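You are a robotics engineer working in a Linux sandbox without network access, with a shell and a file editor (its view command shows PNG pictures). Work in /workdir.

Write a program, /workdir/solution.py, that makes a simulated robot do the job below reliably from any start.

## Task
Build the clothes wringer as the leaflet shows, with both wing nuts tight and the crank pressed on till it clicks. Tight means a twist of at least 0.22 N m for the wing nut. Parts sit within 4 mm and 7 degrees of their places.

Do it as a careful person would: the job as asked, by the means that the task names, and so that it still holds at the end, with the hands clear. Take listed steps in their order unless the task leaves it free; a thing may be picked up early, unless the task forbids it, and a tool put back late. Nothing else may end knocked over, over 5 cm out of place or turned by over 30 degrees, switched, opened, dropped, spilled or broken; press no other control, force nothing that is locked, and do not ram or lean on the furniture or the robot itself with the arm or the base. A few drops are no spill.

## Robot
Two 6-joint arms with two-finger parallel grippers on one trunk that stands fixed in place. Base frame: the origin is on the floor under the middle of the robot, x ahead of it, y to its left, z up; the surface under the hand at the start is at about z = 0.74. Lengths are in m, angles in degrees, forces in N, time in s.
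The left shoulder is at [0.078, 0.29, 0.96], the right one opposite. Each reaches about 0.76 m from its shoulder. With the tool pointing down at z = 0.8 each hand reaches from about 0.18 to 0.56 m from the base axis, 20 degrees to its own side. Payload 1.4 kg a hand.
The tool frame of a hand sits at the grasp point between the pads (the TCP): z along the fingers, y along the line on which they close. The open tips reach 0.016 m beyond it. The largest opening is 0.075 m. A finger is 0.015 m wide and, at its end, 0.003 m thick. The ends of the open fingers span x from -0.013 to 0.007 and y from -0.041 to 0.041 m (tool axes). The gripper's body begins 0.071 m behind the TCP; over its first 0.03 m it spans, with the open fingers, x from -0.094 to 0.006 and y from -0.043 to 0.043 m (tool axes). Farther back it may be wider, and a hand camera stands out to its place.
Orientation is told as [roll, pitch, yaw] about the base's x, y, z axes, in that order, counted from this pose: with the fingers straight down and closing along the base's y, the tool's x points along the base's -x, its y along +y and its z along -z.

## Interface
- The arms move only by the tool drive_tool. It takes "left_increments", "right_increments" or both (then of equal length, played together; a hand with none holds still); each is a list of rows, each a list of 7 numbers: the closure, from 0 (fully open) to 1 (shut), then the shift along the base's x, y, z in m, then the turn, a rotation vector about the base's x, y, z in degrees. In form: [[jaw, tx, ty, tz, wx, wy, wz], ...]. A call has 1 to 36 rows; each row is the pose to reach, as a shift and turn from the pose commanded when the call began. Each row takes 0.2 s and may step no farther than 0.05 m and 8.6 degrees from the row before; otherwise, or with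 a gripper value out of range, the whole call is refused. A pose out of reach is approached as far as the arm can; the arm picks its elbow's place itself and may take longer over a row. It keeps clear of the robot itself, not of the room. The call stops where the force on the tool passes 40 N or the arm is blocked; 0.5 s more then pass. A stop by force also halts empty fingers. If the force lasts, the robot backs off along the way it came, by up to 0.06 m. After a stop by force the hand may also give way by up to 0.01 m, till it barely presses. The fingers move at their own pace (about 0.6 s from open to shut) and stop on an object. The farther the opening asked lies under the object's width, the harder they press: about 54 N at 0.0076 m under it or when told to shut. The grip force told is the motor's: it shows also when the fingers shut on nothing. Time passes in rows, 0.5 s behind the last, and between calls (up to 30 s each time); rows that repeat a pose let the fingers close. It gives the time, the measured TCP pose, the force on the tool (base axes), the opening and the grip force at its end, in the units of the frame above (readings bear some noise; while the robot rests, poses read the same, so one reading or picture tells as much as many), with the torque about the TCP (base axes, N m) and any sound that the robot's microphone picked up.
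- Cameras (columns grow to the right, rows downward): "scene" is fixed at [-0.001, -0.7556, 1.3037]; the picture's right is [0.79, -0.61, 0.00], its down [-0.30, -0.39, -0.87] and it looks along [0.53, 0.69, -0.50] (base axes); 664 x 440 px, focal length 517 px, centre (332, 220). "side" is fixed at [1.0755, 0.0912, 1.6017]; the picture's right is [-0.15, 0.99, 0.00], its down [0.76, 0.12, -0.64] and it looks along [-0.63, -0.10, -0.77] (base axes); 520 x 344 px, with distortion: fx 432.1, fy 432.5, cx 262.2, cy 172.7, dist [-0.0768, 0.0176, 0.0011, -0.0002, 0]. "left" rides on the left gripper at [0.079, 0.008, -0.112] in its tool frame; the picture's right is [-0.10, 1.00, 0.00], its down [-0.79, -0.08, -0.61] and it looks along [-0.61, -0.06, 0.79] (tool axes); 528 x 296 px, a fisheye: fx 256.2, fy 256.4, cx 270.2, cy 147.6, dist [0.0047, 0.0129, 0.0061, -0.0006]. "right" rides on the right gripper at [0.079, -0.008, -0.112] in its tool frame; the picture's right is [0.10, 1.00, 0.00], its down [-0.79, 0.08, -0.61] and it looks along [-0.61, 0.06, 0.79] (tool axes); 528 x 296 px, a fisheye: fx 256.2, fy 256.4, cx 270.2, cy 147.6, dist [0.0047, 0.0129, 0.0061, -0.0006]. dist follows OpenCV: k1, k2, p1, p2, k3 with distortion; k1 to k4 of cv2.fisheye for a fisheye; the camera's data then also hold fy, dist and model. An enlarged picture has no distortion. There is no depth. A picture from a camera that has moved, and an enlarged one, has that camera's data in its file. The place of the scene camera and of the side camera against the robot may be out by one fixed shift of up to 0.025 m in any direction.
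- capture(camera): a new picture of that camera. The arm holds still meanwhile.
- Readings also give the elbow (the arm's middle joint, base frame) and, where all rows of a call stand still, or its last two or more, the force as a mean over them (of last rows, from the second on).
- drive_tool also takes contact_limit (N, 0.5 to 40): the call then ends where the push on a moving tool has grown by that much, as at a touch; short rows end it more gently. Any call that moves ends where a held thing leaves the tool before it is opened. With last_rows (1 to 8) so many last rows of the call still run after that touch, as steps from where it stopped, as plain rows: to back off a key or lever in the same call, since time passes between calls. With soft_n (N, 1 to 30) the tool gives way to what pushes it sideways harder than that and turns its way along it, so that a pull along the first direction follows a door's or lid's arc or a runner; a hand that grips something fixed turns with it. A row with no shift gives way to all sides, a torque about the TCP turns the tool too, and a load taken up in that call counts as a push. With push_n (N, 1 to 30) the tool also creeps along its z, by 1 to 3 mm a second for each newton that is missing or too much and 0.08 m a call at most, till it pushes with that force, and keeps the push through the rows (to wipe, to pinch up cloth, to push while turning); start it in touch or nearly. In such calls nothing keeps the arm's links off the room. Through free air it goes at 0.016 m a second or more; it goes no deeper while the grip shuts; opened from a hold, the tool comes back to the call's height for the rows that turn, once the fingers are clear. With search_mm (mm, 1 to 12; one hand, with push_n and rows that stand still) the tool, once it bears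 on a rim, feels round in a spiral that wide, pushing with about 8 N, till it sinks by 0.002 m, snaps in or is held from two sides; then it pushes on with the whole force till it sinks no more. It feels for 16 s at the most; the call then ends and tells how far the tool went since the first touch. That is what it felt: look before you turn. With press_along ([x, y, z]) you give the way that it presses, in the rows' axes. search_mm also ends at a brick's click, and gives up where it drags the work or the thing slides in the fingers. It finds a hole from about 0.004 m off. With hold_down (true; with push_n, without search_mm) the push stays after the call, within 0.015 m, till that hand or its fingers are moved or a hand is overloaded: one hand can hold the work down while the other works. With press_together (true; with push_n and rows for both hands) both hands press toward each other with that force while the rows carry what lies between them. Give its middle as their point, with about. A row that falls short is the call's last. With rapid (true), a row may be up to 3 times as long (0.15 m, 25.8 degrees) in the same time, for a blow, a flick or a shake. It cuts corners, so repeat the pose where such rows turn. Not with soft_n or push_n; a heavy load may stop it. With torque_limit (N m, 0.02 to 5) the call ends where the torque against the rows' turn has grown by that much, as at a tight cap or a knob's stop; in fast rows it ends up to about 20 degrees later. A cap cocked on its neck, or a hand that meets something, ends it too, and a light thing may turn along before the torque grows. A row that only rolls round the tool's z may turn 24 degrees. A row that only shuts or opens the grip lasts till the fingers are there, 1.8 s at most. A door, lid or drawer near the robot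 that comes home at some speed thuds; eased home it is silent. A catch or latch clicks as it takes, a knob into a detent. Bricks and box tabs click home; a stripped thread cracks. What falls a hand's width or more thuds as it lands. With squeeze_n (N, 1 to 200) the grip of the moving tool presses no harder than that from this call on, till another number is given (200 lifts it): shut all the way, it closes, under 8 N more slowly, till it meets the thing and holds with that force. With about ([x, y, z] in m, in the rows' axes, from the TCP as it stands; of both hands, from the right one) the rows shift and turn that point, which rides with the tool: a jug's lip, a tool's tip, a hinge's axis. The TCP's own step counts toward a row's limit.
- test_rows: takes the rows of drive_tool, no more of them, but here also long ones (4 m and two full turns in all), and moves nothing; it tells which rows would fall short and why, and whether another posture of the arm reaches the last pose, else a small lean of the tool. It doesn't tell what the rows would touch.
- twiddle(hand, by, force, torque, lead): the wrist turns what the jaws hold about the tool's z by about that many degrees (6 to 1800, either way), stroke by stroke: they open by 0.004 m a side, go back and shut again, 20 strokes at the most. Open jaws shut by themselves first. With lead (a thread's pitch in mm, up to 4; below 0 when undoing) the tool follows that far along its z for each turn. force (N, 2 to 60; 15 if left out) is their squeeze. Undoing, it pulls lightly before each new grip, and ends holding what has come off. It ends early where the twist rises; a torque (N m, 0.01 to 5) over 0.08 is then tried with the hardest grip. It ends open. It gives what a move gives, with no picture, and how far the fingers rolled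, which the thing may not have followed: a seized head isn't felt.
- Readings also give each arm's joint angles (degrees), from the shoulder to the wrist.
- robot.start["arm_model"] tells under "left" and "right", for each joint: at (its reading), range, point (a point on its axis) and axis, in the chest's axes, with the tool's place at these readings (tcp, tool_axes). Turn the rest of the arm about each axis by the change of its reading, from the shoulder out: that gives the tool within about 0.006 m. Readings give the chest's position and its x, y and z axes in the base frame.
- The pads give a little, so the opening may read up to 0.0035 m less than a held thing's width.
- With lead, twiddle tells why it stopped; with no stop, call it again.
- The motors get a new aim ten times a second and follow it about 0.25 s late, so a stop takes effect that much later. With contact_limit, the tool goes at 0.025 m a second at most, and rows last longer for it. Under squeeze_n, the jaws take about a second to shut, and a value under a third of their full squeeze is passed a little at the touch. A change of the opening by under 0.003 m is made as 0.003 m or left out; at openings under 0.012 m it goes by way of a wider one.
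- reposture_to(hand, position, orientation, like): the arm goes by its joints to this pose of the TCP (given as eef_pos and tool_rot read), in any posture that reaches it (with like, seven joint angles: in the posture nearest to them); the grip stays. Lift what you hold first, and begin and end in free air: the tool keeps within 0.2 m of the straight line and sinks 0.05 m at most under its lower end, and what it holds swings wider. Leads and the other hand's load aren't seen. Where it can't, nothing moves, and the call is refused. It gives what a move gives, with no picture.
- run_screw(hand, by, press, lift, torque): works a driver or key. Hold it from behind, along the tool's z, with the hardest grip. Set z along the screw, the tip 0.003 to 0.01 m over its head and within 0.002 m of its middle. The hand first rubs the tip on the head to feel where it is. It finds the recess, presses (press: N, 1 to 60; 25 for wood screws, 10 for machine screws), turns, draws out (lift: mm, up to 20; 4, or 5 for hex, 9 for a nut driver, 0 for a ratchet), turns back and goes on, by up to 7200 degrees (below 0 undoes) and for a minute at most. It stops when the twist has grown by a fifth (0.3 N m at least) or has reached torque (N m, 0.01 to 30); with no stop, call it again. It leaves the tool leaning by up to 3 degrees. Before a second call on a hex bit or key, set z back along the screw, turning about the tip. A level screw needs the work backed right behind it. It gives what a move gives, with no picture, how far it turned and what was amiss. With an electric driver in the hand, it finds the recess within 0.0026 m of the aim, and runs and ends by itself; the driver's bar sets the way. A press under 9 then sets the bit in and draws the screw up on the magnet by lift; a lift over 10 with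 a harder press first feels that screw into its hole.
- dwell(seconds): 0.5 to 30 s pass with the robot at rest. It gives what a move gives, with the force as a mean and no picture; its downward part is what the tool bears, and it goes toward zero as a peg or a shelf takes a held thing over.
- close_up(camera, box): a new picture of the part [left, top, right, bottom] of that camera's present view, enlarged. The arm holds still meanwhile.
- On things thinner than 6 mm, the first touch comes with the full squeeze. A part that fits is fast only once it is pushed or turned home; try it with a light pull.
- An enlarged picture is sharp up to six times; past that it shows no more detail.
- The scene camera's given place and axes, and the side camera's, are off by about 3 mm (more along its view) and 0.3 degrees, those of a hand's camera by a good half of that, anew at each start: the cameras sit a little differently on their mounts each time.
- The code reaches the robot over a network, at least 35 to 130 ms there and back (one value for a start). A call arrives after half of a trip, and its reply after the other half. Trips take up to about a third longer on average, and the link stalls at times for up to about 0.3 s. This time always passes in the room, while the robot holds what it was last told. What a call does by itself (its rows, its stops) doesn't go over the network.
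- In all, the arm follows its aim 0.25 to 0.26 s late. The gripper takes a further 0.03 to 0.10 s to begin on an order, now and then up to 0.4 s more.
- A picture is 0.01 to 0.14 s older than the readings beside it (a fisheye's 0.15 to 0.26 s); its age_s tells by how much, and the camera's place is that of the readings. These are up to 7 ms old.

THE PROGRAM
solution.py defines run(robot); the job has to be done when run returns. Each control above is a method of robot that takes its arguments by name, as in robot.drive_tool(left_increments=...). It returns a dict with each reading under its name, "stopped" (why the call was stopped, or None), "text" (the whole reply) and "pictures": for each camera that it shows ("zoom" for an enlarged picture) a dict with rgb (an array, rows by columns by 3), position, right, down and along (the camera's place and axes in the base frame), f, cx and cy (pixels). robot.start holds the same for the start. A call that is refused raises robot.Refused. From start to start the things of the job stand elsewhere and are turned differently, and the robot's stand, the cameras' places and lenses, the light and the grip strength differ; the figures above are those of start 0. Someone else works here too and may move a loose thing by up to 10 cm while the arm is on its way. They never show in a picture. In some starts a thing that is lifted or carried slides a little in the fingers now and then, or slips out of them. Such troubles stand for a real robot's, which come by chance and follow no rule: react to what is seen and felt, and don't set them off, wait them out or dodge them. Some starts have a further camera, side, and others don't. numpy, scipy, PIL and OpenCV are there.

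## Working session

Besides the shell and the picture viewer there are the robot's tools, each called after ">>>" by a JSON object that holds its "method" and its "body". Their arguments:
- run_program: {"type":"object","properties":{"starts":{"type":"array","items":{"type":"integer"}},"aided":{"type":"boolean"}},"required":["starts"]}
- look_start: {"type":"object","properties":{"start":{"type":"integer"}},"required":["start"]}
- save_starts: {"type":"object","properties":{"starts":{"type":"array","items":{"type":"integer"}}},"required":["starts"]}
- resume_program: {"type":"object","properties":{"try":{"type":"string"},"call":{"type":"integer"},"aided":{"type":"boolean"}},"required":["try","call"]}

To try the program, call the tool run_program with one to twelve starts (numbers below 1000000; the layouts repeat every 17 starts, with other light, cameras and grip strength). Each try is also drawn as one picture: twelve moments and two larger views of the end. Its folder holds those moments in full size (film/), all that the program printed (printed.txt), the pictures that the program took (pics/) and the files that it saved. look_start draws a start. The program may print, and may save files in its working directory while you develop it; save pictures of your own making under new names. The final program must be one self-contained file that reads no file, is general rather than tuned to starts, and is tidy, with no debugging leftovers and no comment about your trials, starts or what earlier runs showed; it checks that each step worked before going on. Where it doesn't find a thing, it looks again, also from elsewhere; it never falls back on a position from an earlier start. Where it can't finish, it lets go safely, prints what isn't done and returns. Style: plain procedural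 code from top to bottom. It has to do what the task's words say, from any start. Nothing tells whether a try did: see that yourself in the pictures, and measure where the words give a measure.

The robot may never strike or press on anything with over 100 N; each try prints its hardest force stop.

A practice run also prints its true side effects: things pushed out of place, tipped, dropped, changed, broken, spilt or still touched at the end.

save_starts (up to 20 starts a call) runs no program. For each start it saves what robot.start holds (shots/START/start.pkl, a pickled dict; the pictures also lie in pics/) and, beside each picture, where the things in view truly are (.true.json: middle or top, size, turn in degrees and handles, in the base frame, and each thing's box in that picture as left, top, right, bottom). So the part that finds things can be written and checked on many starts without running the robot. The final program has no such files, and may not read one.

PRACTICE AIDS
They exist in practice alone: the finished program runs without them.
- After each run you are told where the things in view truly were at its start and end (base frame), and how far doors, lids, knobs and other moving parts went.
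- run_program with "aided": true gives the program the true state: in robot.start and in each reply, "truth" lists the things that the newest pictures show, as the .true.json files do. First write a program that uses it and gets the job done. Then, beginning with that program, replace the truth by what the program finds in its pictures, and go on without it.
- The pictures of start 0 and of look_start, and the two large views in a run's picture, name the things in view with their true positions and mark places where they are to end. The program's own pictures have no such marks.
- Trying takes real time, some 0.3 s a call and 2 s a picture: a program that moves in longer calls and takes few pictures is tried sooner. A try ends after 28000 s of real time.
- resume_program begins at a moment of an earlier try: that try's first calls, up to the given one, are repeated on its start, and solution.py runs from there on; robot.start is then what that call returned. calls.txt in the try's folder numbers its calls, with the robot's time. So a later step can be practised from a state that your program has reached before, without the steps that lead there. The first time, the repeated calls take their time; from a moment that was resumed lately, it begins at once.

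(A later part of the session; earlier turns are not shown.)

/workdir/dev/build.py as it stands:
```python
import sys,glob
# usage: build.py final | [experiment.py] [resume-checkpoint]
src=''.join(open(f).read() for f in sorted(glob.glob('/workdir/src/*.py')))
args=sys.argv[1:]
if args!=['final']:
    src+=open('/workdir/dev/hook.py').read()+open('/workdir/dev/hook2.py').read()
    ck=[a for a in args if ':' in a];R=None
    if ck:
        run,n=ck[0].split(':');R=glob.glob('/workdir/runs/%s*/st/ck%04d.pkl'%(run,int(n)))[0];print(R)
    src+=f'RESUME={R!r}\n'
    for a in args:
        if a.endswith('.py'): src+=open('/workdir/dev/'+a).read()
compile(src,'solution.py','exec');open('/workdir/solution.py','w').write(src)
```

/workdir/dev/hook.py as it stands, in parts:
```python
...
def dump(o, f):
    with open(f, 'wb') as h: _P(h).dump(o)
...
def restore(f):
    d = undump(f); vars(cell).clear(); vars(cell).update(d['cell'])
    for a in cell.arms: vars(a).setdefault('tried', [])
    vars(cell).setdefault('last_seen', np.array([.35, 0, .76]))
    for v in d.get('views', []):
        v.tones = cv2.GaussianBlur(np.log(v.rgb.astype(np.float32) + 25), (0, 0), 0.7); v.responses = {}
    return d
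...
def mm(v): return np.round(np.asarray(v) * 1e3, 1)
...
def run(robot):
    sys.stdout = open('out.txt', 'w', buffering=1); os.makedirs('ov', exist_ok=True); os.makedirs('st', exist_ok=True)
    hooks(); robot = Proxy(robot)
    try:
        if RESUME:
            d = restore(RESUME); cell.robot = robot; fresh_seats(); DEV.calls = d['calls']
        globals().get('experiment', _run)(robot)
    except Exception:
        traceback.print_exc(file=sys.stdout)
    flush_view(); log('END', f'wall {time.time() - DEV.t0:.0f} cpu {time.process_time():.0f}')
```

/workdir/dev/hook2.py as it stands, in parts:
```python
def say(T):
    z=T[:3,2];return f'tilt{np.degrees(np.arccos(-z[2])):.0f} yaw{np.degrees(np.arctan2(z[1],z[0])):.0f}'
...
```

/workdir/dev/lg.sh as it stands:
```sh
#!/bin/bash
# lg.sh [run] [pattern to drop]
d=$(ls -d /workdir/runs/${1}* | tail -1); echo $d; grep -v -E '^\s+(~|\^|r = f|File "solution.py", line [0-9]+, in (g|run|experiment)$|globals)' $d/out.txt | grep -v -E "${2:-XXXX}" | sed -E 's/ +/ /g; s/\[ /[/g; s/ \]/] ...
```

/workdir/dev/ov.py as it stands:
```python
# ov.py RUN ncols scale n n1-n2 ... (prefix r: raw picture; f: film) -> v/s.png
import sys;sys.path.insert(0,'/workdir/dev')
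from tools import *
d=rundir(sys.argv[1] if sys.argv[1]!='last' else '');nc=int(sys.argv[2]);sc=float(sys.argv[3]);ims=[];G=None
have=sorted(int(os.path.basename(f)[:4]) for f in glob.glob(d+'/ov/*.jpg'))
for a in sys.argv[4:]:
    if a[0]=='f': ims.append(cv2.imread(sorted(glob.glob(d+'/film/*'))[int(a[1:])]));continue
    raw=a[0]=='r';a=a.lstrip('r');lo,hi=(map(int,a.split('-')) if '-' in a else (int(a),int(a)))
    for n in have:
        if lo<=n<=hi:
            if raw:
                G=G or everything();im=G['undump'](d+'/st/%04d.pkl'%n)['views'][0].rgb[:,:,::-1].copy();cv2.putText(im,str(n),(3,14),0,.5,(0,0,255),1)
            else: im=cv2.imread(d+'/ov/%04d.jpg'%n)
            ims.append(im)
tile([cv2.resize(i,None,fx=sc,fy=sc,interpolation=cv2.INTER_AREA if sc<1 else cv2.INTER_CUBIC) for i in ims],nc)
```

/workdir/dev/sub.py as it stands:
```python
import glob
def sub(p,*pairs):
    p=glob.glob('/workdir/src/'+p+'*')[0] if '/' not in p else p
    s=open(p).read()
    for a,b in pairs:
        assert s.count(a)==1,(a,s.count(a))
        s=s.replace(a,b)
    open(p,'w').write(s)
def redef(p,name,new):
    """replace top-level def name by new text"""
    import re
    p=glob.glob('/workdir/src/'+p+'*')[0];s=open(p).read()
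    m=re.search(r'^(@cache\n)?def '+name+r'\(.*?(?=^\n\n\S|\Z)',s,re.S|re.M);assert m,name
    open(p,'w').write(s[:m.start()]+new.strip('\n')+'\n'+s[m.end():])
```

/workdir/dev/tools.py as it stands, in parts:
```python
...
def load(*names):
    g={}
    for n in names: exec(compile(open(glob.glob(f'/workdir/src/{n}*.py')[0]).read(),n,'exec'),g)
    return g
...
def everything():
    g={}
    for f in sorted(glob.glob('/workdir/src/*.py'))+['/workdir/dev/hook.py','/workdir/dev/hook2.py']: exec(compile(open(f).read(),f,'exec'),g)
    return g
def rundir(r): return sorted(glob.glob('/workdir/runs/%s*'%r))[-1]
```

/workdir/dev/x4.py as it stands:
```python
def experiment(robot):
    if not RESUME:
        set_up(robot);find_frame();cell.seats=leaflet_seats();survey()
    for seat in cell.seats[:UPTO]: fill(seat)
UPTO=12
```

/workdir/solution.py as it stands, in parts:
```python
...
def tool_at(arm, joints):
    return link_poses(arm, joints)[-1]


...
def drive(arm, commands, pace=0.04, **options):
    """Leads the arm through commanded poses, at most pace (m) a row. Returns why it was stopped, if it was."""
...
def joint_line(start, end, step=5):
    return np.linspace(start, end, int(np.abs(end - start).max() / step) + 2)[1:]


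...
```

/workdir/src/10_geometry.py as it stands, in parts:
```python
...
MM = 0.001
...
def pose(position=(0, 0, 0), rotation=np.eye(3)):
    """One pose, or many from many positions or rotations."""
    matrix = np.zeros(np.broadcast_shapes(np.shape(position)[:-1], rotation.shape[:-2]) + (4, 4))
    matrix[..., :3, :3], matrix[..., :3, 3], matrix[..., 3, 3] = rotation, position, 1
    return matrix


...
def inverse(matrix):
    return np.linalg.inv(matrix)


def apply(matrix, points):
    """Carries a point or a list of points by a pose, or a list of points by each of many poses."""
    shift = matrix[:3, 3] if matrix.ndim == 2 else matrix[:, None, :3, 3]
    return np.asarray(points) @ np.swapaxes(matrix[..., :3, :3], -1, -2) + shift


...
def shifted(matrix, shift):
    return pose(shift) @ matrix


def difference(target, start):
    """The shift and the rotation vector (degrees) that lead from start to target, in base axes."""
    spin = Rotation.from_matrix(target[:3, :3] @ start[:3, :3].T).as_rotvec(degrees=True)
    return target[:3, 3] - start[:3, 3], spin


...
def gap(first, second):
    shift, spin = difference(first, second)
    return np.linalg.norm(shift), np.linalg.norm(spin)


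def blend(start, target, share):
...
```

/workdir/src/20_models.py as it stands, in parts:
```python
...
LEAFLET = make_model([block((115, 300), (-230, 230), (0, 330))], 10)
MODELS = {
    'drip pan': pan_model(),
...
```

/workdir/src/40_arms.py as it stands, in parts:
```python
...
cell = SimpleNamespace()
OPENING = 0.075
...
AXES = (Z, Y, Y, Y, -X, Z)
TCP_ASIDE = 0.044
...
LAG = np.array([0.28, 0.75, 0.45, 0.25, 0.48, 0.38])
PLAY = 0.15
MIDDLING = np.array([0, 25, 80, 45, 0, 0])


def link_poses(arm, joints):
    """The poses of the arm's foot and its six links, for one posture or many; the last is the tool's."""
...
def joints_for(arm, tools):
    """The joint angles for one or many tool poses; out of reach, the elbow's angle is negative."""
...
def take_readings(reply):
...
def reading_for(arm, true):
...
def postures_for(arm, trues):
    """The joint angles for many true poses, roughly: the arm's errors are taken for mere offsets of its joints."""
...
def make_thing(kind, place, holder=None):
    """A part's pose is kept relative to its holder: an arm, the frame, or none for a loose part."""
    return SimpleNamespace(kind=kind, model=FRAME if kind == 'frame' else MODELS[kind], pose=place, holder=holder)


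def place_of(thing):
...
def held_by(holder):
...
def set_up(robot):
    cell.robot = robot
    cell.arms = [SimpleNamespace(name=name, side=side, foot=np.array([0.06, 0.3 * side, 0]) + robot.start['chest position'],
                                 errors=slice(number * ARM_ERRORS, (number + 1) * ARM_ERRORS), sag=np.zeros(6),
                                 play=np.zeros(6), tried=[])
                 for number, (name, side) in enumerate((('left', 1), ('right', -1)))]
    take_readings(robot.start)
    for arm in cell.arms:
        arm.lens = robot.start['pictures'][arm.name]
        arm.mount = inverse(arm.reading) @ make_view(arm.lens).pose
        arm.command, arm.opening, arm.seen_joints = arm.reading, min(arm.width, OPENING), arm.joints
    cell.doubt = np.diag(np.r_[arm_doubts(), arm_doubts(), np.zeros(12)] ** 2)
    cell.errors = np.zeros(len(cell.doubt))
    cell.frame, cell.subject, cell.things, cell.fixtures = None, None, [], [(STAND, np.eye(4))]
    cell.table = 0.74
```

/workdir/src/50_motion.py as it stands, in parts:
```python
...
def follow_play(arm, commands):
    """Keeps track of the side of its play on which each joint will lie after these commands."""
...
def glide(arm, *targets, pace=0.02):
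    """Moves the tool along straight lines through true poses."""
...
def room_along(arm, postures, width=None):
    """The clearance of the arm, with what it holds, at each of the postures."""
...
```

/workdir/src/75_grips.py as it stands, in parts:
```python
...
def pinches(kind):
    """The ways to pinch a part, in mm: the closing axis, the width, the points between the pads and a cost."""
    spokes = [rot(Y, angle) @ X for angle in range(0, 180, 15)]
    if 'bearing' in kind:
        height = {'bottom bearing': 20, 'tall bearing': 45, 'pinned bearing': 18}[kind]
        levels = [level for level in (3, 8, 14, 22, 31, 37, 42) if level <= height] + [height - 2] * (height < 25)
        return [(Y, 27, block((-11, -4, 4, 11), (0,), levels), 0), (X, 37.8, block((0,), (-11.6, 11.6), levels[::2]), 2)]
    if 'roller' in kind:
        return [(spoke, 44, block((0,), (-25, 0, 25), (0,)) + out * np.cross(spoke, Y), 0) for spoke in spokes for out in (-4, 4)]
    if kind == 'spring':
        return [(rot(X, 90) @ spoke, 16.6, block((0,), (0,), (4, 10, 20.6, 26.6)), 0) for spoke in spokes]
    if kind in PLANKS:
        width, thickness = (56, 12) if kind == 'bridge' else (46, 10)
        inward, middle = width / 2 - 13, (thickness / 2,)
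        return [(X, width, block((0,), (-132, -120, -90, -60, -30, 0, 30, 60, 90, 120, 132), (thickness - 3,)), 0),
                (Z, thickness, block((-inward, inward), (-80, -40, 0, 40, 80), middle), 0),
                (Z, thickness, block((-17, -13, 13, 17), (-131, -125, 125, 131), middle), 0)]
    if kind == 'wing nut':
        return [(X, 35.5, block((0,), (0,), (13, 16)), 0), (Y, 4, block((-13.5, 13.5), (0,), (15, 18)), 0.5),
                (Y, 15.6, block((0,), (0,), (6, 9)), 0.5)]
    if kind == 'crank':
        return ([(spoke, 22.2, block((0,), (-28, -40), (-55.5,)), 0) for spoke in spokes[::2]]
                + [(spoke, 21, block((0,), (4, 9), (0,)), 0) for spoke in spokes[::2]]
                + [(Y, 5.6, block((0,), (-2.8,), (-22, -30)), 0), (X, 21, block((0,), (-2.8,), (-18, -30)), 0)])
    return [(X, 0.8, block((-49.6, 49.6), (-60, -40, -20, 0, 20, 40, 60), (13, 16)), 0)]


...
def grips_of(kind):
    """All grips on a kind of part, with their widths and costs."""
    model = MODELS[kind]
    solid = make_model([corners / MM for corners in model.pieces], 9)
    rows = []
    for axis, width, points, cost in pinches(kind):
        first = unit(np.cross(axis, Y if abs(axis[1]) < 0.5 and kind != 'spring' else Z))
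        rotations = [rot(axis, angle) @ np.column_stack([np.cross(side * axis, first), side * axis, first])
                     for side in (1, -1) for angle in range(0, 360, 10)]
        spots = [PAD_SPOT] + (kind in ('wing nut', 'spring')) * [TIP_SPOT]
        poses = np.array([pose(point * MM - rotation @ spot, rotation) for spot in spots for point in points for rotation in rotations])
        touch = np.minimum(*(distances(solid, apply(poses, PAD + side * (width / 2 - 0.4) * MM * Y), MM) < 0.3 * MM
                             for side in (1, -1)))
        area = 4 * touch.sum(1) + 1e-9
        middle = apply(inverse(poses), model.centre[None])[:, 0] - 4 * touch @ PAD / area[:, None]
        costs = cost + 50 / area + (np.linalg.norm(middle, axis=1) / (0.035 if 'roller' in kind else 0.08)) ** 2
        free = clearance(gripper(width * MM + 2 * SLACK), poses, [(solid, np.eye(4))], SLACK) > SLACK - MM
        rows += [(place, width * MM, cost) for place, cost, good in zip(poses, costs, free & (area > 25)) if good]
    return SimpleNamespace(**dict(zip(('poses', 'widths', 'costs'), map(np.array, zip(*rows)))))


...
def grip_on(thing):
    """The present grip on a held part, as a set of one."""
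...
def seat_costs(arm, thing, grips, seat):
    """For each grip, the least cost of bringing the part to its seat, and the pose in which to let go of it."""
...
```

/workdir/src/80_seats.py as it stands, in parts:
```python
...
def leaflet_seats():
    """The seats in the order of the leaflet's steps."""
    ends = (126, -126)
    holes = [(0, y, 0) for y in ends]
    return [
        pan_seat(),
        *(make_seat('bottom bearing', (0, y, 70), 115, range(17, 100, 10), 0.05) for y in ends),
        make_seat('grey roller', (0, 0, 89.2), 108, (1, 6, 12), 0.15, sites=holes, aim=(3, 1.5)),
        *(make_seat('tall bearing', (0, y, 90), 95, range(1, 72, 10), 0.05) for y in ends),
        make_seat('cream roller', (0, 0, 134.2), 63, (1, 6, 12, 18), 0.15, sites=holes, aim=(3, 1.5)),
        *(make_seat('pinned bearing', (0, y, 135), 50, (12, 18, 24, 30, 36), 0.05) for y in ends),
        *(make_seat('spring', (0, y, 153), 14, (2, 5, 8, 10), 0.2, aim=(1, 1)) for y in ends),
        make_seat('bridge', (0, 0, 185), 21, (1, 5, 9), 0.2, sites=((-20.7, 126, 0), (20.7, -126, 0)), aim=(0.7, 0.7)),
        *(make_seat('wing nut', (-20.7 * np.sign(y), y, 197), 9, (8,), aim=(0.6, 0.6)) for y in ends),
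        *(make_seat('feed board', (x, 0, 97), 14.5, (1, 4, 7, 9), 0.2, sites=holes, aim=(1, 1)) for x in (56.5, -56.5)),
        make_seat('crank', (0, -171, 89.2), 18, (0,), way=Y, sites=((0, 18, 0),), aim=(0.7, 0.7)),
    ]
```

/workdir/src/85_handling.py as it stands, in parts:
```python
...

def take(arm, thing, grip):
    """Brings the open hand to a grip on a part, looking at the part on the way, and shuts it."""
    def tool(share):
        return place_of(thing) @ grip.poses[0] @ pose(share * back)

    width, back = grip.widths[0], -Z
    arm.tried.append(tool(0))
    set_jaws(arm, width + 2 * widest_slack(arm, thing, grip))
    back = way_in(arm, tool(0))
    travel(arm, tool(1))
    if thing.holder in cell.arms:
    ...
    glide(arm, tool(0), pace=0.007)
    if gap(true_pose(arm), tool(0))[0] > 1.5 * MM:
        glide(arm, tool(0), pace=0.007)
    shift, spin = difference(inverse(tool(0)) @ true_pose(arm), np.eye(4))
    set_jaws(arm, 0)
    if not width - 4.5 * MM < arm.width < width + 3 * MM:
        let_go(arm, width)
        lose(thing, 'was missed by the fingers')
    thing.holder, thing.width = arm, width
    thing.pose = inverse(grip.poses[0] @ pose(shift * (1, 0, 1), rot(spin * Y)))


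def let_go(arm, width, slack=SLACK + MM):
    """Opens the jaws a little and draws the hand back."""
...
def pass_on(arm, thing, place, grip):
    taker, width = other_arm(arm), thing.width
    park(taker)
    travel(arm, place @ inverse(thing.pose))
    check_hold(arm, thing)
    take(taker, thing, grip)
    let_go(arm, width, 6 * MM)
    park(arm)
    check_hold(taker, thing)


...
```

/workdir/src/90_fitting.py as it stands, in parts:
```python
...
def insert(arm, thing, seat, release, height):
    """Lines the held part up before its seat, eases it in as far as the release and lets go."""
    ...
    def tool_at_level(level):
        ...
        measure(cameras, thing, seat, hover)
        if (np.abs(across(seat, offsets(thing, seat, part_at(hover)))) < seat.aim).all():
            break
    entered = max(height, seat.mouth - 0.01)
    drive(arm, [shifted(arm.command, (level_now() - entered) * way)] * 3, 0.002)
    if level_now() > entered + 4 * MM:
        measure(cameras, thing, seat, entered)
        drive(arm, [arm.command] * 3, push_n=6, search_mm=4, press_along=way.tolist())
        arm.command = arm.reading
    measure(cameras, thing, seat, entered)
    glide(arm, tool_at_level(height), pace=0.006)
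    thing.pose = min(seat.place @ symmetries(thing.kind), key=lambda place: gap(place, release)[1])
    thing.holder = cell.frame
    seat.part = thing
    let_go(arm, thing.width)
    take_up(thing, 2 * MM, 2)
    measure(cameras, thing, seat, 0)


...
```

```bash
cd /workdir; dev/lg.sh "" " fit " | cut -c1-200
```

```text
/workdir/runs/021_start0
[40 98s] TAKE r drip pan [-1. -237. 18.7] w1 tilt20 yaw2 [49.6 60. 16.]
[48 109s] took 2.5 err[-0.3 0.1 -1.1] [0. -0.7 -0.6] [-0.2 0. 0.]
[50 110s] INSERT r drip pan [0. 0. 12.5] h1 tilt20 yaw87
[53 120s] M r L23 [-0.6 -1.6 33.] [0.3 0.7 -0.] v [0.5 0.4] err[1.5 0.4 -0.4] F [-6. -2. -2.]
[55 125s] M l L23 [-0.6 -0.9 31.7] [-0. -0.4 -0.1] v [0.4 0.3] err[0.3 1.1 -1.7] F [-2. -1. -1.]
[56 125s] M l L23 [-0.8 -0.9 31.4] [-0.1 -0.5 -0.2] v [0.3 0.3] err[0.1 1.1 -2.] F [-2. -1. -1.]
[57 128s] settle r [-3.4 -1.6 -3.4] [-0.8 0.6 -0.3]
[59 128s] M lr L9 [-2.3 -2.4 15.9] [-1.1 0.2 -0.4] v [0.3 0.2] err[0.8 0.8 -3.5] F [1. 0. -1.]
[60 132s] settle r [0.1 -1.5 0.5] [-0.2 0.1 -0.]
[62 132s] M lr L9 [0.3 -1.4 22.] [-0.4 -0.1 -0.1] v [0.3 0.2] err[1.2 0.7 -3.4] F [-5. -2. -0.]
[65 134s] M lr L1 [-0.6 -0.7 15.3] [-0.4 -0. -0.] v [0.3 0.2] err[1.4 1.3 -3.1] F [-0. -1. -0.]
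[70 139s] M lr L0 [-0.9 0.3 12.4] [-0.8 -0.1 -0.3] v [0.4 0.4] err[0.1 0.4 -1.] F 
[70 139s] ended at [-0.9 0.3 12.4] [-0.22 1.18 179.73]
[70 139s] == CK drip pan wall 58 cpu 8
[72 150s] TAKE l bottom bearing [-128.2 2.6 14.2] w27 tilt32 yaw-84 [11. 0. 18.]
[80 159s] took 26.4 err[-2.6 0.6 -1.9] [1.2 -0. -0.7] [0. 0. 0.]
[82 160s] INSERT l bottom bearing [0. 126. 70.] h57 tilt31 yaw-0
[85 166s] M l L133 [-2.7 123.4 205.7] [-0.1 -0.4 -0.] v [0.7] err[-0.8 0.4 -0.7] F [0. -0. 1.]
[87 172s] M r L133 [-2.9 124.1 205.1] [-0.1 -0.2 -0.] v [0.7] err[-1.2 1.1 -0.3] F [0. 0. 1.]
[88 172s] M r L133 [-2.8 124.2 205.] [-0.2 -0.2 -0.1] v [0.6] err[-1.1 1.2 -0.4] F [0. 0. 1.]
[89 176s] settle l [0.5 0.5 -1.3] [-0.3 0.3 -0.1]
[91 176s] M rl L119 [0.5 126.4 187.] [-0.3 0.4 -0.1] v [0.5] err[-1.6 1.4 -0.4] F [5. -3. 2.]
[94 179s] M rl L105 [0.2 126.6 177.4] [-0.6 0.4 0.2] v [0.4] err[-1. 0.7 0.] F [3. -1. 1.]
[99 185s] M rl L0 [0.2 126.4 70.4] [-0.2 0.4 0.2] v [0.6] err[-1. 1.4 0.1] F 
[99 185s] ended at [0.2 126.4 70.4] [-0.66 -0.3 -179.78]
[99 185s] == CK bottom bearing wall 113 cpu 16
[100 191s] TAKE r bottom bearing [-224.6 30. 17.3] w27 tilt40 yaw13 [11. 0. 18.]
[108 202s] took 26.4 err[-2.7 -1.1 -0.6] [0.8 0. -1.5] [0. -0.1 0.]
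[110 204s] INSERT r bottom bearing [0. -126. 70.] h57 tilt40 yaw0
[113 208s] M r L133 [-1.2 -125.4 204.9] [0.1 0.5 0.6] v [0.7] err[1.2 -1.4 -0.5] F [0. 1. 1.]
[115 215s] M l L133 [-0.9 -125.6 205.1] [0.1 0.5 0.6] v [0.6] err[1.4 -0.6 -0.4] F [-2. -0. -1.]
[116 215s] M l L133 [-1. -125.7 205.4] [0. 0.3 0.5] v [0.6] err[1.2 -0.7 -0.] F [-2. -0. -1.]
[117 218s] settle r [0.3 -0.1 -0.1] [-0.1 -0.2 -0.1]
[119 218s] M lr L119 [0.5 -126. 188.6] [-0. -0.2 0.] v [0.4] err[1.6 -1. -0.8] F [1. 1. 0.]
[122 222s] M lr L105 [-0. -126.2 173.] [-0.1 0.1 0.1] v [0.4] err[2.2 -1.2 -0.4] F [0. 0. 0.]
[127 228s] M lr L0 [0.5 -125.5 69.4] [0.4 0.3 0.7] v [0.9] err[1.7 -0.6 -1.] F 
[127 228s] ended at [0.5 -125.5 69.4] [0.41 0.26 0.69]
[127 228s] == CK bottom bearing wall 173 cpu 23
[128 235s] TAKE l grey roller [-63. 217.9 27.2] w44 tilt0 yaw-177 [0. -25. -4.]
[135 248s] took 43.4 err[-6.3 1.7 -3.] [-0. 0.3 -0.2] [-0.4 0. 0.]
[137 249s] INSERT l grey roller [0. 0. 89.2] h1 tilt75 yaw0
grey roller: the left arm fell short of its goal
[140 260s] INSERT l grey roller [0. 0. 89.2] h1 tilt75 yaw0
grey roller: the left arm fell short of its goal
[142 262s] INSERT l grey roller [0. 0. 89.2] h1 tilt75 yaw0
grey roller: the left arm fell short of its goal
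[144 265s] INSERT l grey roller [0. 0. 89.2] h1 tilt75 yaw0
grey roller: the left arm fell short of its goal
[146 269s] INSERT l grey roller [0. 0. 89.2] h1 tilt75 yaw0
grey roller: the left arm fell short of its goal
Traceback (most recent call last):
RuntimeError: the grey roller could not be fitted
[148 272s] END wall 227 cpu 30
```

```bash
cd /workdir; python3 dev/ov.py last 2 1 f9 f10 f11 137; tail -14 runs/021_start0/calls.txt | tr '\n' ';'; python3 - <<'E'
import sys;sys.path.insert(0,'/workdir/dev')
from tools import *
g=everything();globals().update(g)
restore('/workdir/runs/021_start0/st/0137.pkl')
arm=cell.arms[0];th=held_by(arm)[0];seat=cell.seats[3]
print(arm.sag,arm.joints,joints_for(arm,arm.command),arm.force,arm.torque)
(d,),(rel_,)=seat_costs(arm,th,grip_on(th),seat)
for h in (0,.06,.125):
    T=shifted(rel_[0],h*Z)@inverse(th.pose);print(mm(T[:3,3]),say(T),joints_for(arm,reading_for(arm,T)),room_along(arm,postures_for(arm,T[None])))
E
```

```text
135 247.6 s drive_tool;136 249.4 s drive_tool;137 249.5 s close_up;138 255.5 s drive_tool;139 258.9 s drive_tool;140 259.8 s drive_tool;141 261.4 s drive_tool;142 262.4 s drive_tool;143 264.2 s drive_tool;144 265.2 s drive_tool;145 267.8 s drive_tool;146 268.9 s drive_tool;147 271.5 s drive_tool;148 272.5 s drive_tool;[-0.19 -0.66 -0.33  0.15  0.12  0.2 ] [-7.83 53.05 56.66 72.25 -2.95 -9.24] [-7.76 49.99 55.63 72.95 -2.29 -9.38] [-2.4 -0.2 -6.3] [-0.08  0.12 -0.03]
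[554.2 -12.  830.9] tilt75 yaw0 [ -38.61   52.36   97.75  -41.96   34.8  -103.34] [-0.]
[554.2 -12.  890.9] tilt75 yaw0 [ -38.51   41.5    99.43  -32.76   34.72 -103.26] [0.]
[554.2 -12.  955.9] tilt75 yaw0 [ -38.41   31.4    97.75  -20.95   34.64 -103.18] [0.01]
```

View /workdir/v/s.png

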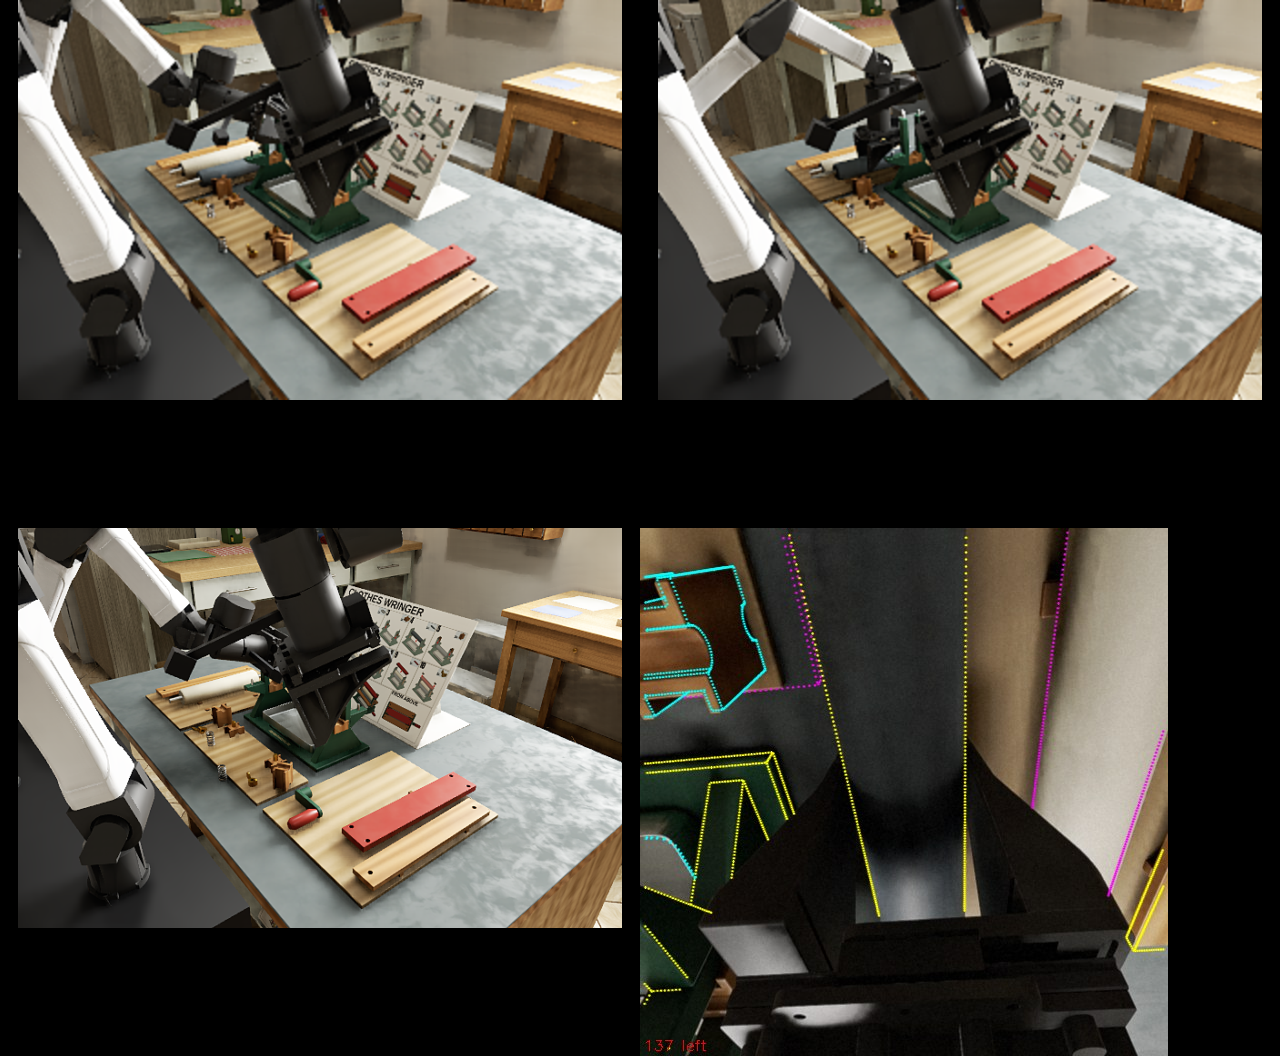

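```bash
cd /workdir; cat > dev/t16.py <<'E'
import sys;sys.path.insert(0,'/workdir/dev')
from tools import *
g=everything();globals().update(g)
D=[];T=[];seen=set()
for f in sorted(glob.glob('/workdir/runs/0[12][09]*/st/0*.pkl')+glob.glob('/workdir/runs/021*/st/0*.pkl')):
    restore(f)
    for arm in cell.arms:
        key=tuple(np.round(arm.joints,1))
        if key in seen: continue
        seen.add(key)
        L=link_poses(arm,arm.joints);p=L[-1][:3,3]
        Ls=L[1:-1]+[L[-1]@pose(-TCP_ASIDE*X)]
        tau=[(l[:3,:3]@a)@(np.cross(p-l[:3,3],arm.force)+arm.torque) for l,a in zip(Ls,AXES)]
        D.append(arm.joints-joints_for(arm,arm.command));T.append(tau)
D=np.array(D);T=np.array(T);print(len(D))
for j in range(6):
    ok=np.abs(D[:,j])<5
    k=np.polyfit(D[ok,j],T[ok,j],1);print(j,k,'Nm/rad',k[0]*57.3,'res',np.std(T[ok,j]-np.polyval(k,D[ok,j])),'range',D[ok,j].min(),D[ok,j].max())
E
python3 dev/t16.py
```

```text
230
0 [ 0.22 -0.03] Nm/rad 12.67106521550731 res 0.2440205314255532 range -0.941877249984973 0.6819933927707709
1 [-0.01  0.09] Nm/rad -0.670258690550597 res 0.4455200520295872 range -1.8752692919552914 3.057658456693268
2 [ 0.75 -0.05] Nm/rad 42.87006132556075 res 0.5325871638260996 range -1.2108308620781543 2.8029437243578528
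3 [0.16 0.02] Nm/rad 9.4225228249252 res 0.5167552597117444 range -1.4893909357594168 1.7471062657074867
4 [-0.02 -0.02] Nm/rad -1.0492170026761578 res 0.10380119568292122 range -0.9945632404312938 0.9210268313717975
5 [ 0.07 -0.  ] Nm/rad 3.8693023521716334 res 0.059527420523146045 range -1.101694625435968 0.9544116536468179
```

```bash
cd /workdir; cat > dev/x5.py <<'E'
def experiment(robot):
    arm=cell.arms[0];th=held_by(arm)[0];rng=np.random.default_rng(1);R=[]
    drive(arm,[shifted(arm.command,.2*Z-.08*X)],.02)
    for k in range(26):
        while True:
            q=np.array([rng.uniform(0,35),rng.uniform(0,50),rng.uniform(50,110),rng.uniform(-40,70),rng.uniform(-50,50),rng.uniform(-90,90)])
            T=tool_at(arm,q)
            if T[2,3]>1.0 and T[0,3]>.3 and room_along(arm,joint_line(arm.joints,q)).min()>.024 and room_along(arm,joint_line(arm.joints,q)+[0,4,3,2,0,0]).min()>.024: break
        q0=arm.joints
        drive(arm,[tool_at(arm,j) for j in joint_line(q0,q)]+[T,T])
        R.append((q0,q,arm.joints,arm.force,arm.torque))
    pickle.dump((R,th.pose,arm.foot),open('load.pkl','wb'))
E
python3 dev/build.py x5.py; sed -i 's#^RESUME=None#RESUME="/workdir/runs/021_start0/st/0137.pkl"#' solution.py; sed -i "s/DEV.calls = d\['calls'\]/DEV.calls = d.get('calls') or int(RESUME[-8:-4])/" solution.py dev/hook.py; sed -i "s#'/workdir/runs/%s\*/st/ck%04d.pkl'%(run,int(n)))\[0\]#'/workdir/runs/%s*/st/*%04d.pkl'%(run,int(n)));R=sorted(R)[-1]#" dev/build.py; cat dev/build.py | grep glob.glob
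```

```text
src=''.join(open(f).read() for f in sorted(glob.glob('/workdir/src/*.py')))
        run,n=ck[0].split(':');R=glob.glob('/workdir/runs/%s*/st/*%04d.pkl'%(run,int(n)));R=sorted(R)[-1];print(R)
```

>>> {"method": "resume_program", "body": {"try": "021_start0", "call": 137}}

```text
start 0: the program ran to its end; ended at 377 s after 37 calls; force stops 0; side effects: wr lower is still touched; picture: runs/022_start0/film.png
truly, at the start (base frame, m): wringer frame middle [0.555, 0.01, 0.843], turned -90.0 degrees; drip pan middle [0.555, -0.227, 0.759], turned 0.0 degrees; bottom bearing middle [0.428, 0.01, 0.758], turned 2.0 degrees; tall bearing middle [0.423, 0.156, 0.77], turned -90.0 degrees; pinned bearing middle [0.423, 0.098, 0.764], turned -90.0 degrees; coil spring middle [0.357, 0.084, 0.763], turned -55.0 degrees; feed board middle [0.495, 0.385, 0.761], turned 0.0 degrees; bottom bearing middle [0.334, 0.04, 0.758], turned -77.0 degrees; tall bearing middle [0.401, -0.138, 0.77], turned -56.0 degrees; pinned bearing middle [0.423, -0.078, 0.764], turned -90.0 degrees; coil spring middle [0.321, -0.039, 0.755], turned 87.0 degrees; feed board middle [0.495, -0.418, 0.761], turned 0.0 degrees; grey roller middle [0.493, 0.226, 0.77], turned -90.0 degrees; cream roller middle [0.495, 0.306, 0.77], turned -90.0 degrees; red bridge middle [0.537, -0.35, 0.762], turned -1.0 degrees; wing nut middle [0.36, 0.151, 0.756], turned -177.0 degrees
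truly, at the end (base frame, m): wringer frame middle [0.555, 0.01, 0.843], turned -90.0 degrees; drip pan middle [0.554, 0.01, 0.764], turned 90.0 degrees; bottom bearing middle [0.555, 0.135, 0.82], turned 90.0 degrees; tall bearing middle [0.423, 0.156, 0.77], turned -90.0 degrees; pinned bearing middle [0.423, 0.098, 0.764], turned -90.0 degrees; coil spring middle [0.357, 0.084, 0.763], turned -55.0 degrees; feed board middle [0.495, 0.385, 0.761], turned 0.0 degrees; bottom bearing middle [0.555, -0.115, 0.82], turned -90.0 degrees; tall bearing middle [0.401, -0.138, 0.77], turned -56.0 degrees; pinned bearing middle [0.423, -0.078, 0.764], turned -90.0 degrees; coil spring middle [0.321, -0.039, 0.755], turned 87.0 degrees; feed board middle [0.495, -0.418, 0.761], turned 0.0 degrees; grey roller middle [0.705, 0.581, 1.063], turned -51.0 degrees; cream roller middle [0.495, 0.306, 0.77], turned -90.0 degrees; red bridge middle [0.537, -0.35, 0.762], turned -2.0 degrees; wing nut middle [0.363, 0.151, 0.755], turned -177.0 degrees
```

```bash
cd /workdir; dev/lg.sh; cat > dev/t17.py <<'E'
import sys;sys.path.insert(0,'/workdir/dev')
from tools import *
g=everything();globals().update(g)
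R,P,foot=pickle.load(open(rundir('022')+'/load.pkl','rb'));arm=SimpleNamespace(foot=foot)
A=[];D=[];S=[]
for q0,q,j,F,M in R:
    L=link_poses(arm,j);c=apply(L[-1]@P,np.zeros(3));Ls=L[1:-1]+[L[-1]@pose(-TCP_ASIDE*X)]
    A.append([(l[:3,:3]@a)@np.cross(c-l[:3,3],-Z) for l,a in zip(Ls,AXES)]);D.append(j-q);S.append(np.sign(q-q0))
A,D,S=map(np.array,(A,D,S));print(np.mean([r[3] for r in R],0),np.std([r[3] for r in R],0))
for j in range(6):
    for M in (np.c_[A[:,j],S[:,j],np.ones(len(A))],np.c_[A[:,j],S[:,j]]):
        k=np.linalg.lstsq(M,D[:,j],rcond=None)[0];print(j,k,np.std(D[:,j]-M@k).round(2),A[:,j].min().round(2),A[:,j].max().round(2))
E
python3 dev/t17.py
```

```text
/workdir/runs/022_start0
[174 377s] END wall 274 cpu 2
[-0.32 -0.11 -5.4 ] [2.58 1.29 0.91]
0 [ 0.   -0.25 -0.11] 0.21 0.0 0.0
0 [ 0.   -0.25] 0.21 0.0 0.0
1 [ 9.95 -1.16 -2.71] 0.56 0.41 0.68
1 [ 4.94 -0.95] 0.62 0.41 0.68
2 [-0.66 -0.85  3.68] 0.83 0.33 0.49
2 [ 7.65 -0.8 ] 0.9 0.33 0.49
3 [25.49 -0.65 -2.03] 0.43 0.08 0.24
3 [15.61 -0.83] 0.59 0.08 0.24
4 [30.72 -0.5  -0.03] 0.36 -0.07 0.11
4 [30.8  -0.49] 0.36 -0.07 0.11
5 [21.17 -0.44 -0.  ] 0.15 -0.02 0.02
5 [21.18 -0.44] 0.15 -0.02 0.02
```

```bash
cd /workdir; python3 - <<'E'
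import sys;sys.path.insert(0,'dev')
from sub import *
sub('40',("PLAY = 0.15\n","PLAY = 0.15\nSTIFFNESS = np.radians([70, 65, 45, 20, 10, 12])\n"),
 ("arm.command, arm.opening, arm.seen_joints = arm.reading, min(arm.width, OPENING), arm.joints","arm.command = arm.sent = arm.reading\n        arm.opening, arm.seen_joints = min(arm.width, OPENING), arm.joints"))
sub('20',("MODELS = {","WEIGHTS = {'grey roller': 5.4, 'cream roller': 5.0, 'bridge': 1.3, 'feed board': 0.8, 'drip pan': 1.0, 'crank': 0.8}\nMODELS = {"))
redef('50','drive','''
def braced(arm, commands):
    """The commands, raised by as much as the soft joints give way under the weight of what the hand bears."""
    joints = joints_for(arm, np.array(commands))
    links = link_poses(arm, joints)
    links[6], tools = links[6] @ pose(-TCP_ASIDE * X), links[6]
    for thing in held_by(arm):
        centres = apply(tools @ thing.pose, thing.model.centre[None])[:, 0]
        levers = [(link[:, :3, :3] @ axis * np.cross(centres - link[:, :3, 3], Z)).sum(1) for link, axis in zip(links[1:], AXES)]
        joints = joints + thing.borne * np.transpose(levers) / STIFFNESS
    return list(tool_at(arm, joints))


def drive(arm, commands, pace=0.04, **options):
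    """Leads the arm through commanded poses, at most pace (m) a row. Returns why it was stopped, if it was."""
    follow_play(arm, commands)
    path, corners = [], braced(arm, commands)
    for start, end in zip([arm.sent] + corners, corners):
        length, angle = gap(start, end)
        count = int(max(length / pace, angle / min(7.5, 400 * pace))) + 1
        path += [blend(start, end, step / count) for step in range(1, count + 1)]
    while path:
        count = next((n for n, place in enumerate(path) if n == 36 or gap(place, arm.sent)[1] > 95), len(path))
        closure = float(np.clip(1 - arm.opening / OPENING, 0, 1))
        rows = [[closure, *np.concatenate(difference(place, arm.sent)).tolist()] for place in path[:count]]
        reply = cell.robot.drive_tool(**{arm.name + '_increments': rows}, **options)
        take_readings(reply)
        if reply['stopped']:
            arm.command = arm.sent = arm.reading
            return reply['stopped']
        arm.sent, path = path[count - 1], path[count:]
    arm.command = commands[-1]
    return None
''')
sub('40',("pose=place, holder=holder)","pose=place, holder=holder, borne=0.0)"),
 ('''    """A part's pose is kept relative to its holder: an arm, the frame, or none for a loose part."""''','''    """A part's pose is kept relative to its holder: an arm, the frame, or none for a loose part.

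    Borne is the weight (N) with which it hangs on a hand.
    """'''))
sub('85',("    take(arm, thing, grip)\n    glide(","    take(arm, thing, grip)\n    thing.borne = WEIGHTS.get(thing.kind, 0.0)\n    glide("),
 ("    thing.holder, thing.width = arm, width\n","    thing.holder, thing.width, thing.borne = arm, width, 0.0\n"),
 ("    let_go(arm, width, 6 * MM)\n","    thing.borne = WEIGHTS.get(thing.kind, 0.0)\n    drive(taker, [taker.command])\n    let_go(arm, width, 6 * MM)\n"))
sub('90',("    glide(arm, tool_at_level(height), pace=0.006)\n","    glide(arm, tool_at_level(height), pace=0.006)\n    if thing.borne > 2:\n        thing.borne = 0.0\n        drive(arm, [arm.command] * 2, 0.004)\n"),
  ("        arm.command = arm.reading\n","        arm.command = arm.sent = arm.reading\n"))
sub('75',("(-25, 0, 25)","(-20, 0, 20)"),("0.035 if 'roller'","0.02 if 'roller'"))
sub('80',("108, (1, 6, 12), 0.15, sites","108, (1,), sites"),("63, (1, 6, 12, 18), 0.15, sites","63, (1,), sites"))
sub('/workdir/dev/hook.py',("    for a in cell.arms: vars(a).setdefault('tried', [])","    for a in cell.arms: vars(a).setdefault('tried', []); vars(a).setdefault('sent', a.command)\n    for t in cell.things: vars(t).setdefault('borne', 0.0)"))
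E
python3 dev/fake.py runs/021_start0/st/ck0127.pkl 3 3 2>&1 | tail -3; cat > /tmp/f.py <<'E'
import sys;sys.path.insert(0,'/workdir/dev')
from fake import *
restore(sys.argv[1]);g['fresh_seats']()
for seat in cell.seats[:int(sys.argv[2])]:
    if seat.part is None: g['fill'](seat)
E
cp /tmp/f.py dev/fake2.py; python3 dev/fake2.py runs/021_start0/st/ck0127.pkl 12 | grep -v -E " M |settle" | cut -c1-150
```

```text
    th=[t for t in held_by(None) if t.kind==seat.kind][0];th.holder,th.pose,seat.part=cell.frame,seat.place,th
       ~~~~~~~~~~~~~~~~~~~~~~~~~~~~~~~~~~~~~~~~~~~~~~~^^^
IndexError: list index out of range
[1 5s] TAKE l grey roller [-63.  217.9  27.2] w44 tilt0 yaw-177 [  0. -20.  -4.]
[8 16s]  took 44.0  [-0.  -0.1 -0. ] [0. 0. 0.]
[10 19s] INSERT l grey roller [ 0.   0.  89.2] h1 tilt75 yaw1
[28 47s]  ended at [ 0.   0.  89.2] [  0. -75.   0.]
[28 47s] == grey roller cpu 6
[29 51s] TAKE l tall bearing [-135.   147.8   29.7] w27 tilt50 yaw0 [-11.   0.  42.]
[36 62s]  took 27.0  [ 0.  0. -0.] [ 0. -0.  0.]
[38 65s] INSERT l tall bearing [  0. 126.  90.] h1 tilt50 yaw1
[55 89s]  ended at [  0. 126.  90.] [0. 0. 0.]
[55 89s] == tall bearing cpu 13
[56 94s] TAKE r tall bearing [-156.1 -150.5   29.3] w27 tilt49 yaw35 [-11.   0.  42.]
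[63 104s]  took 27.0  [ 0.  0. -0.] [ 0. -0.  0.]
[65 107s] INSERT r tall bearing [   0. -126.   90.] h1 tilt50 yaw1
[82 131s]  ended at [   0. -126.   90.] [0. 0. 0.]
[82 131s] == tall bearing cpu 16
[83 135s] TAKE l cream roller [-60.7 298.9  27.2] w44 tilt10 yaw0 [0. 0. 4.]
[90 147s]  took 44.0  [ 0.   0.2 -0.1] [0. 0. 0.]
[92 150s] INSERT l cream roller [  0.    0.  134.2] h1 tilt31 yaw-19
[113 176s]  ended at [  0.    0.  134.2] [  0. -30.   0.]
[113 176s] == cream roller cpu 21
[114 179s] TAKE l pinned bearing [-134.9   89.5   23.2] w27 tilt40 yaw1 [-4.  0. 16.]
[121 190s]  took 27.0  [ 0.  0. -0.] [ 0. -0.  0.]
[123 192s] INSERT l pinned bearing [  0. 126. 135.] h24 tilt40 yaw1
[140 215s]  ended at [  0. 126. 135.] [0. 0. 0.]
[140 215s] == pinned bearing cpu 25
[141 219s] TAKE r pinned bearing [-135.   -87.3   22.7] w27 tilt39 yaw-0 [ 4.  0. 16.]
[148 229s]  took 27.0  [-0. -0. -0.] [0. 0. 0.]
[150 232s] INSERT r pinned bearing [   0. -126.  135.] h24 tilt40 yaw1
[167 254s]  ended at [   0. -126.  135.] [  0.   0. 180.]
[167 254s] == pinned bearing cpu 27
[168 257s] TAKE l spring [-200.8   76.6   23.1] w17 tilt49 yaw-84 [ 0.   0.  20.6]
[175 268s]  took 16.6  [0.1 0.  0.1] [ 0. -0. -0.]
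[177 270s] INSERT l spring [  0. 126. 153.] h2 tilt50 yaw1
[194 295s]  ended at [  0. 126. 153.] [  0.   0. -15.]
[194 295s] == spring cpu 37
[195 299s] TAKE r spring [-237.7  -48.    19.4] w17 tilt42 yaw99 [ 0.   0.  20.6]
[202 310s]  took 16.6  [-0. -0. -0.] [ 0.  0. -0.]
[204 312s] INSERT r spring [   0. -126.  153.] h2 tilt40 yaw1
[221 336s]  ended at [   0. -126.  153.] [0. 0. 0.]
[221 336s] == spring cpu 43
[222 341s] TAKE r bridge [ -18.6 -361.8   22.2] w56 tilt40 yaw-1 [ 0. 30.  9.]
[229 350s]  took 56.0  [ 0.  0. -0.] [-0.  0.  0.]
[231 353s] PASS [376.3 102.1 885.5] [ 57.99 -15.54 140.  ] tilt57 yaw100
[233 358s] TAKE l bridge [-175.7   87.5  149.6] w12 tilt48 yaw-3 [ 15. -40.   6.]
[240 368s]  took 12.0  [ 0. -0.  0.] [0. 0. 0.]
[245 376s] INSERT l bridge [  0.   0. 185.] h1 tilt90 yaw21
[262 399s]  ended at [  0.   0. 185.] [  0.   0. 180.]
[262 399s] == bridge cpu 50
```

```bash
cd /workdir; python3 dev/build.py x4.py 021:127; sed -i 's/for seat in cell.seats\[:UPTO\]: fill(seat)/for seat in cell.seats[:UPTO]:\n        if seat.part is None: fill(seat)/' dev/x4.py;  python3 dev/build.py x4.py 021:127
```

```text
/workdir/runs/021_start0/st/ck0127.pkl
/workdir/runs/021_start0/st/ck0127.pkl
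```

>>> {"method": "resume_program", "body": {"try": "021_start0", "call": 127, "aided": true}}

```text
start 0: the program ran to its end; ended at 634 s after 235 calls; force stops 0; side effects: none; picture: runs/023_start0/film.png
truly, at the start (base frame, m): wringer frame middle [0.555, 0.01, 0.843], turned -90.0 degrees; drip pan middle [0.555, -0.227, 0.759], turned 0.0 degrees; bottom bearing middle [0.428, 0.01, 0.758], turned 2.0 degrees; tall bearing middle [0.423, 0.156, 0.77], turned -90.0 degrees; pinned bearing middle [0.423, 0.098, 0.764], turned -90.0 degrees; coil spring middle [0.357, 0.084, 0.763], turned -55.0 degrees; feed board middle [0.495, 0.385, 0.761], turned 0.0 degrees; bottom bearing middle [0.334, 0.04, 0.758], turned -77.0 degrees; tall bearing middle [0.401, -0.138, 0.77], turned -56.0 degrees; pinned bearing middle [0.423, -0.078, 0.764], turned -90.0 degrees; coil spring middle [0.321, -0.039, 0.755], turned 87.0 degrees; feed board middle [0.495, -0.418, 0.761], turned 0.0 degrees; grey roller middle [0.493, 0.226, 0.77], turned -90.0 degrees; cream roller middle [0.495, 0.306, 0.77], turned -90.0 degrees; red bridge middle [0.537, -0.35, 0.762], turned -1.0 degrees; wing nut middle [0.36, 0.151, 0.756], turned -177.0 degrees
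truly, at the end (base frame, m): wringer frame middle [0.546, 0.034, 0.843], turned -87.0 degrees; drip pan middle [0.545, 0.034, 0.764], turned 93.0 degrees; bottom bearing middle [0.541, 0.159, 0.82], turned 93.0 degrees; tall bearing middle [0.54, 0.159, 0.853], turned -87.0 degrees; pinned bearing middle [0.54, 0.159, 0.891], turned -88.0 degrees; coil spring middle [0.54, 0.158, 0.909], turned 50.0 degrees; feed board middle [0.495, 0.385, 0.761], turned 0.0 degrees; bottom bearing middle [0.553, -0.091, 0.82], turned -87.0 degrees; tall bearing middle [0.552, -0.091, 0.853], turned -87.0 degrees; pinned bearing middle [0.552, -0.091, 0.891], turned -87.0 degrees; coil spring middle [0.321, -0.039, 0.755], turned 87.0 degrees; feed board middle [0.495, -0.418, 0.761], turned 0.0 degrees; grey roller middle [0.546, 0.022, 0.83], turned -177.0 degrees; cream roller middle [0.546, 0.036, 0.875], turned -177.0 degrees; red bridge middle [0.537, -0.35, 0.762], turned -2.0 degrees; wing nut middle [0.363, 0.151, 0.755], turned -177.0 degrees
```

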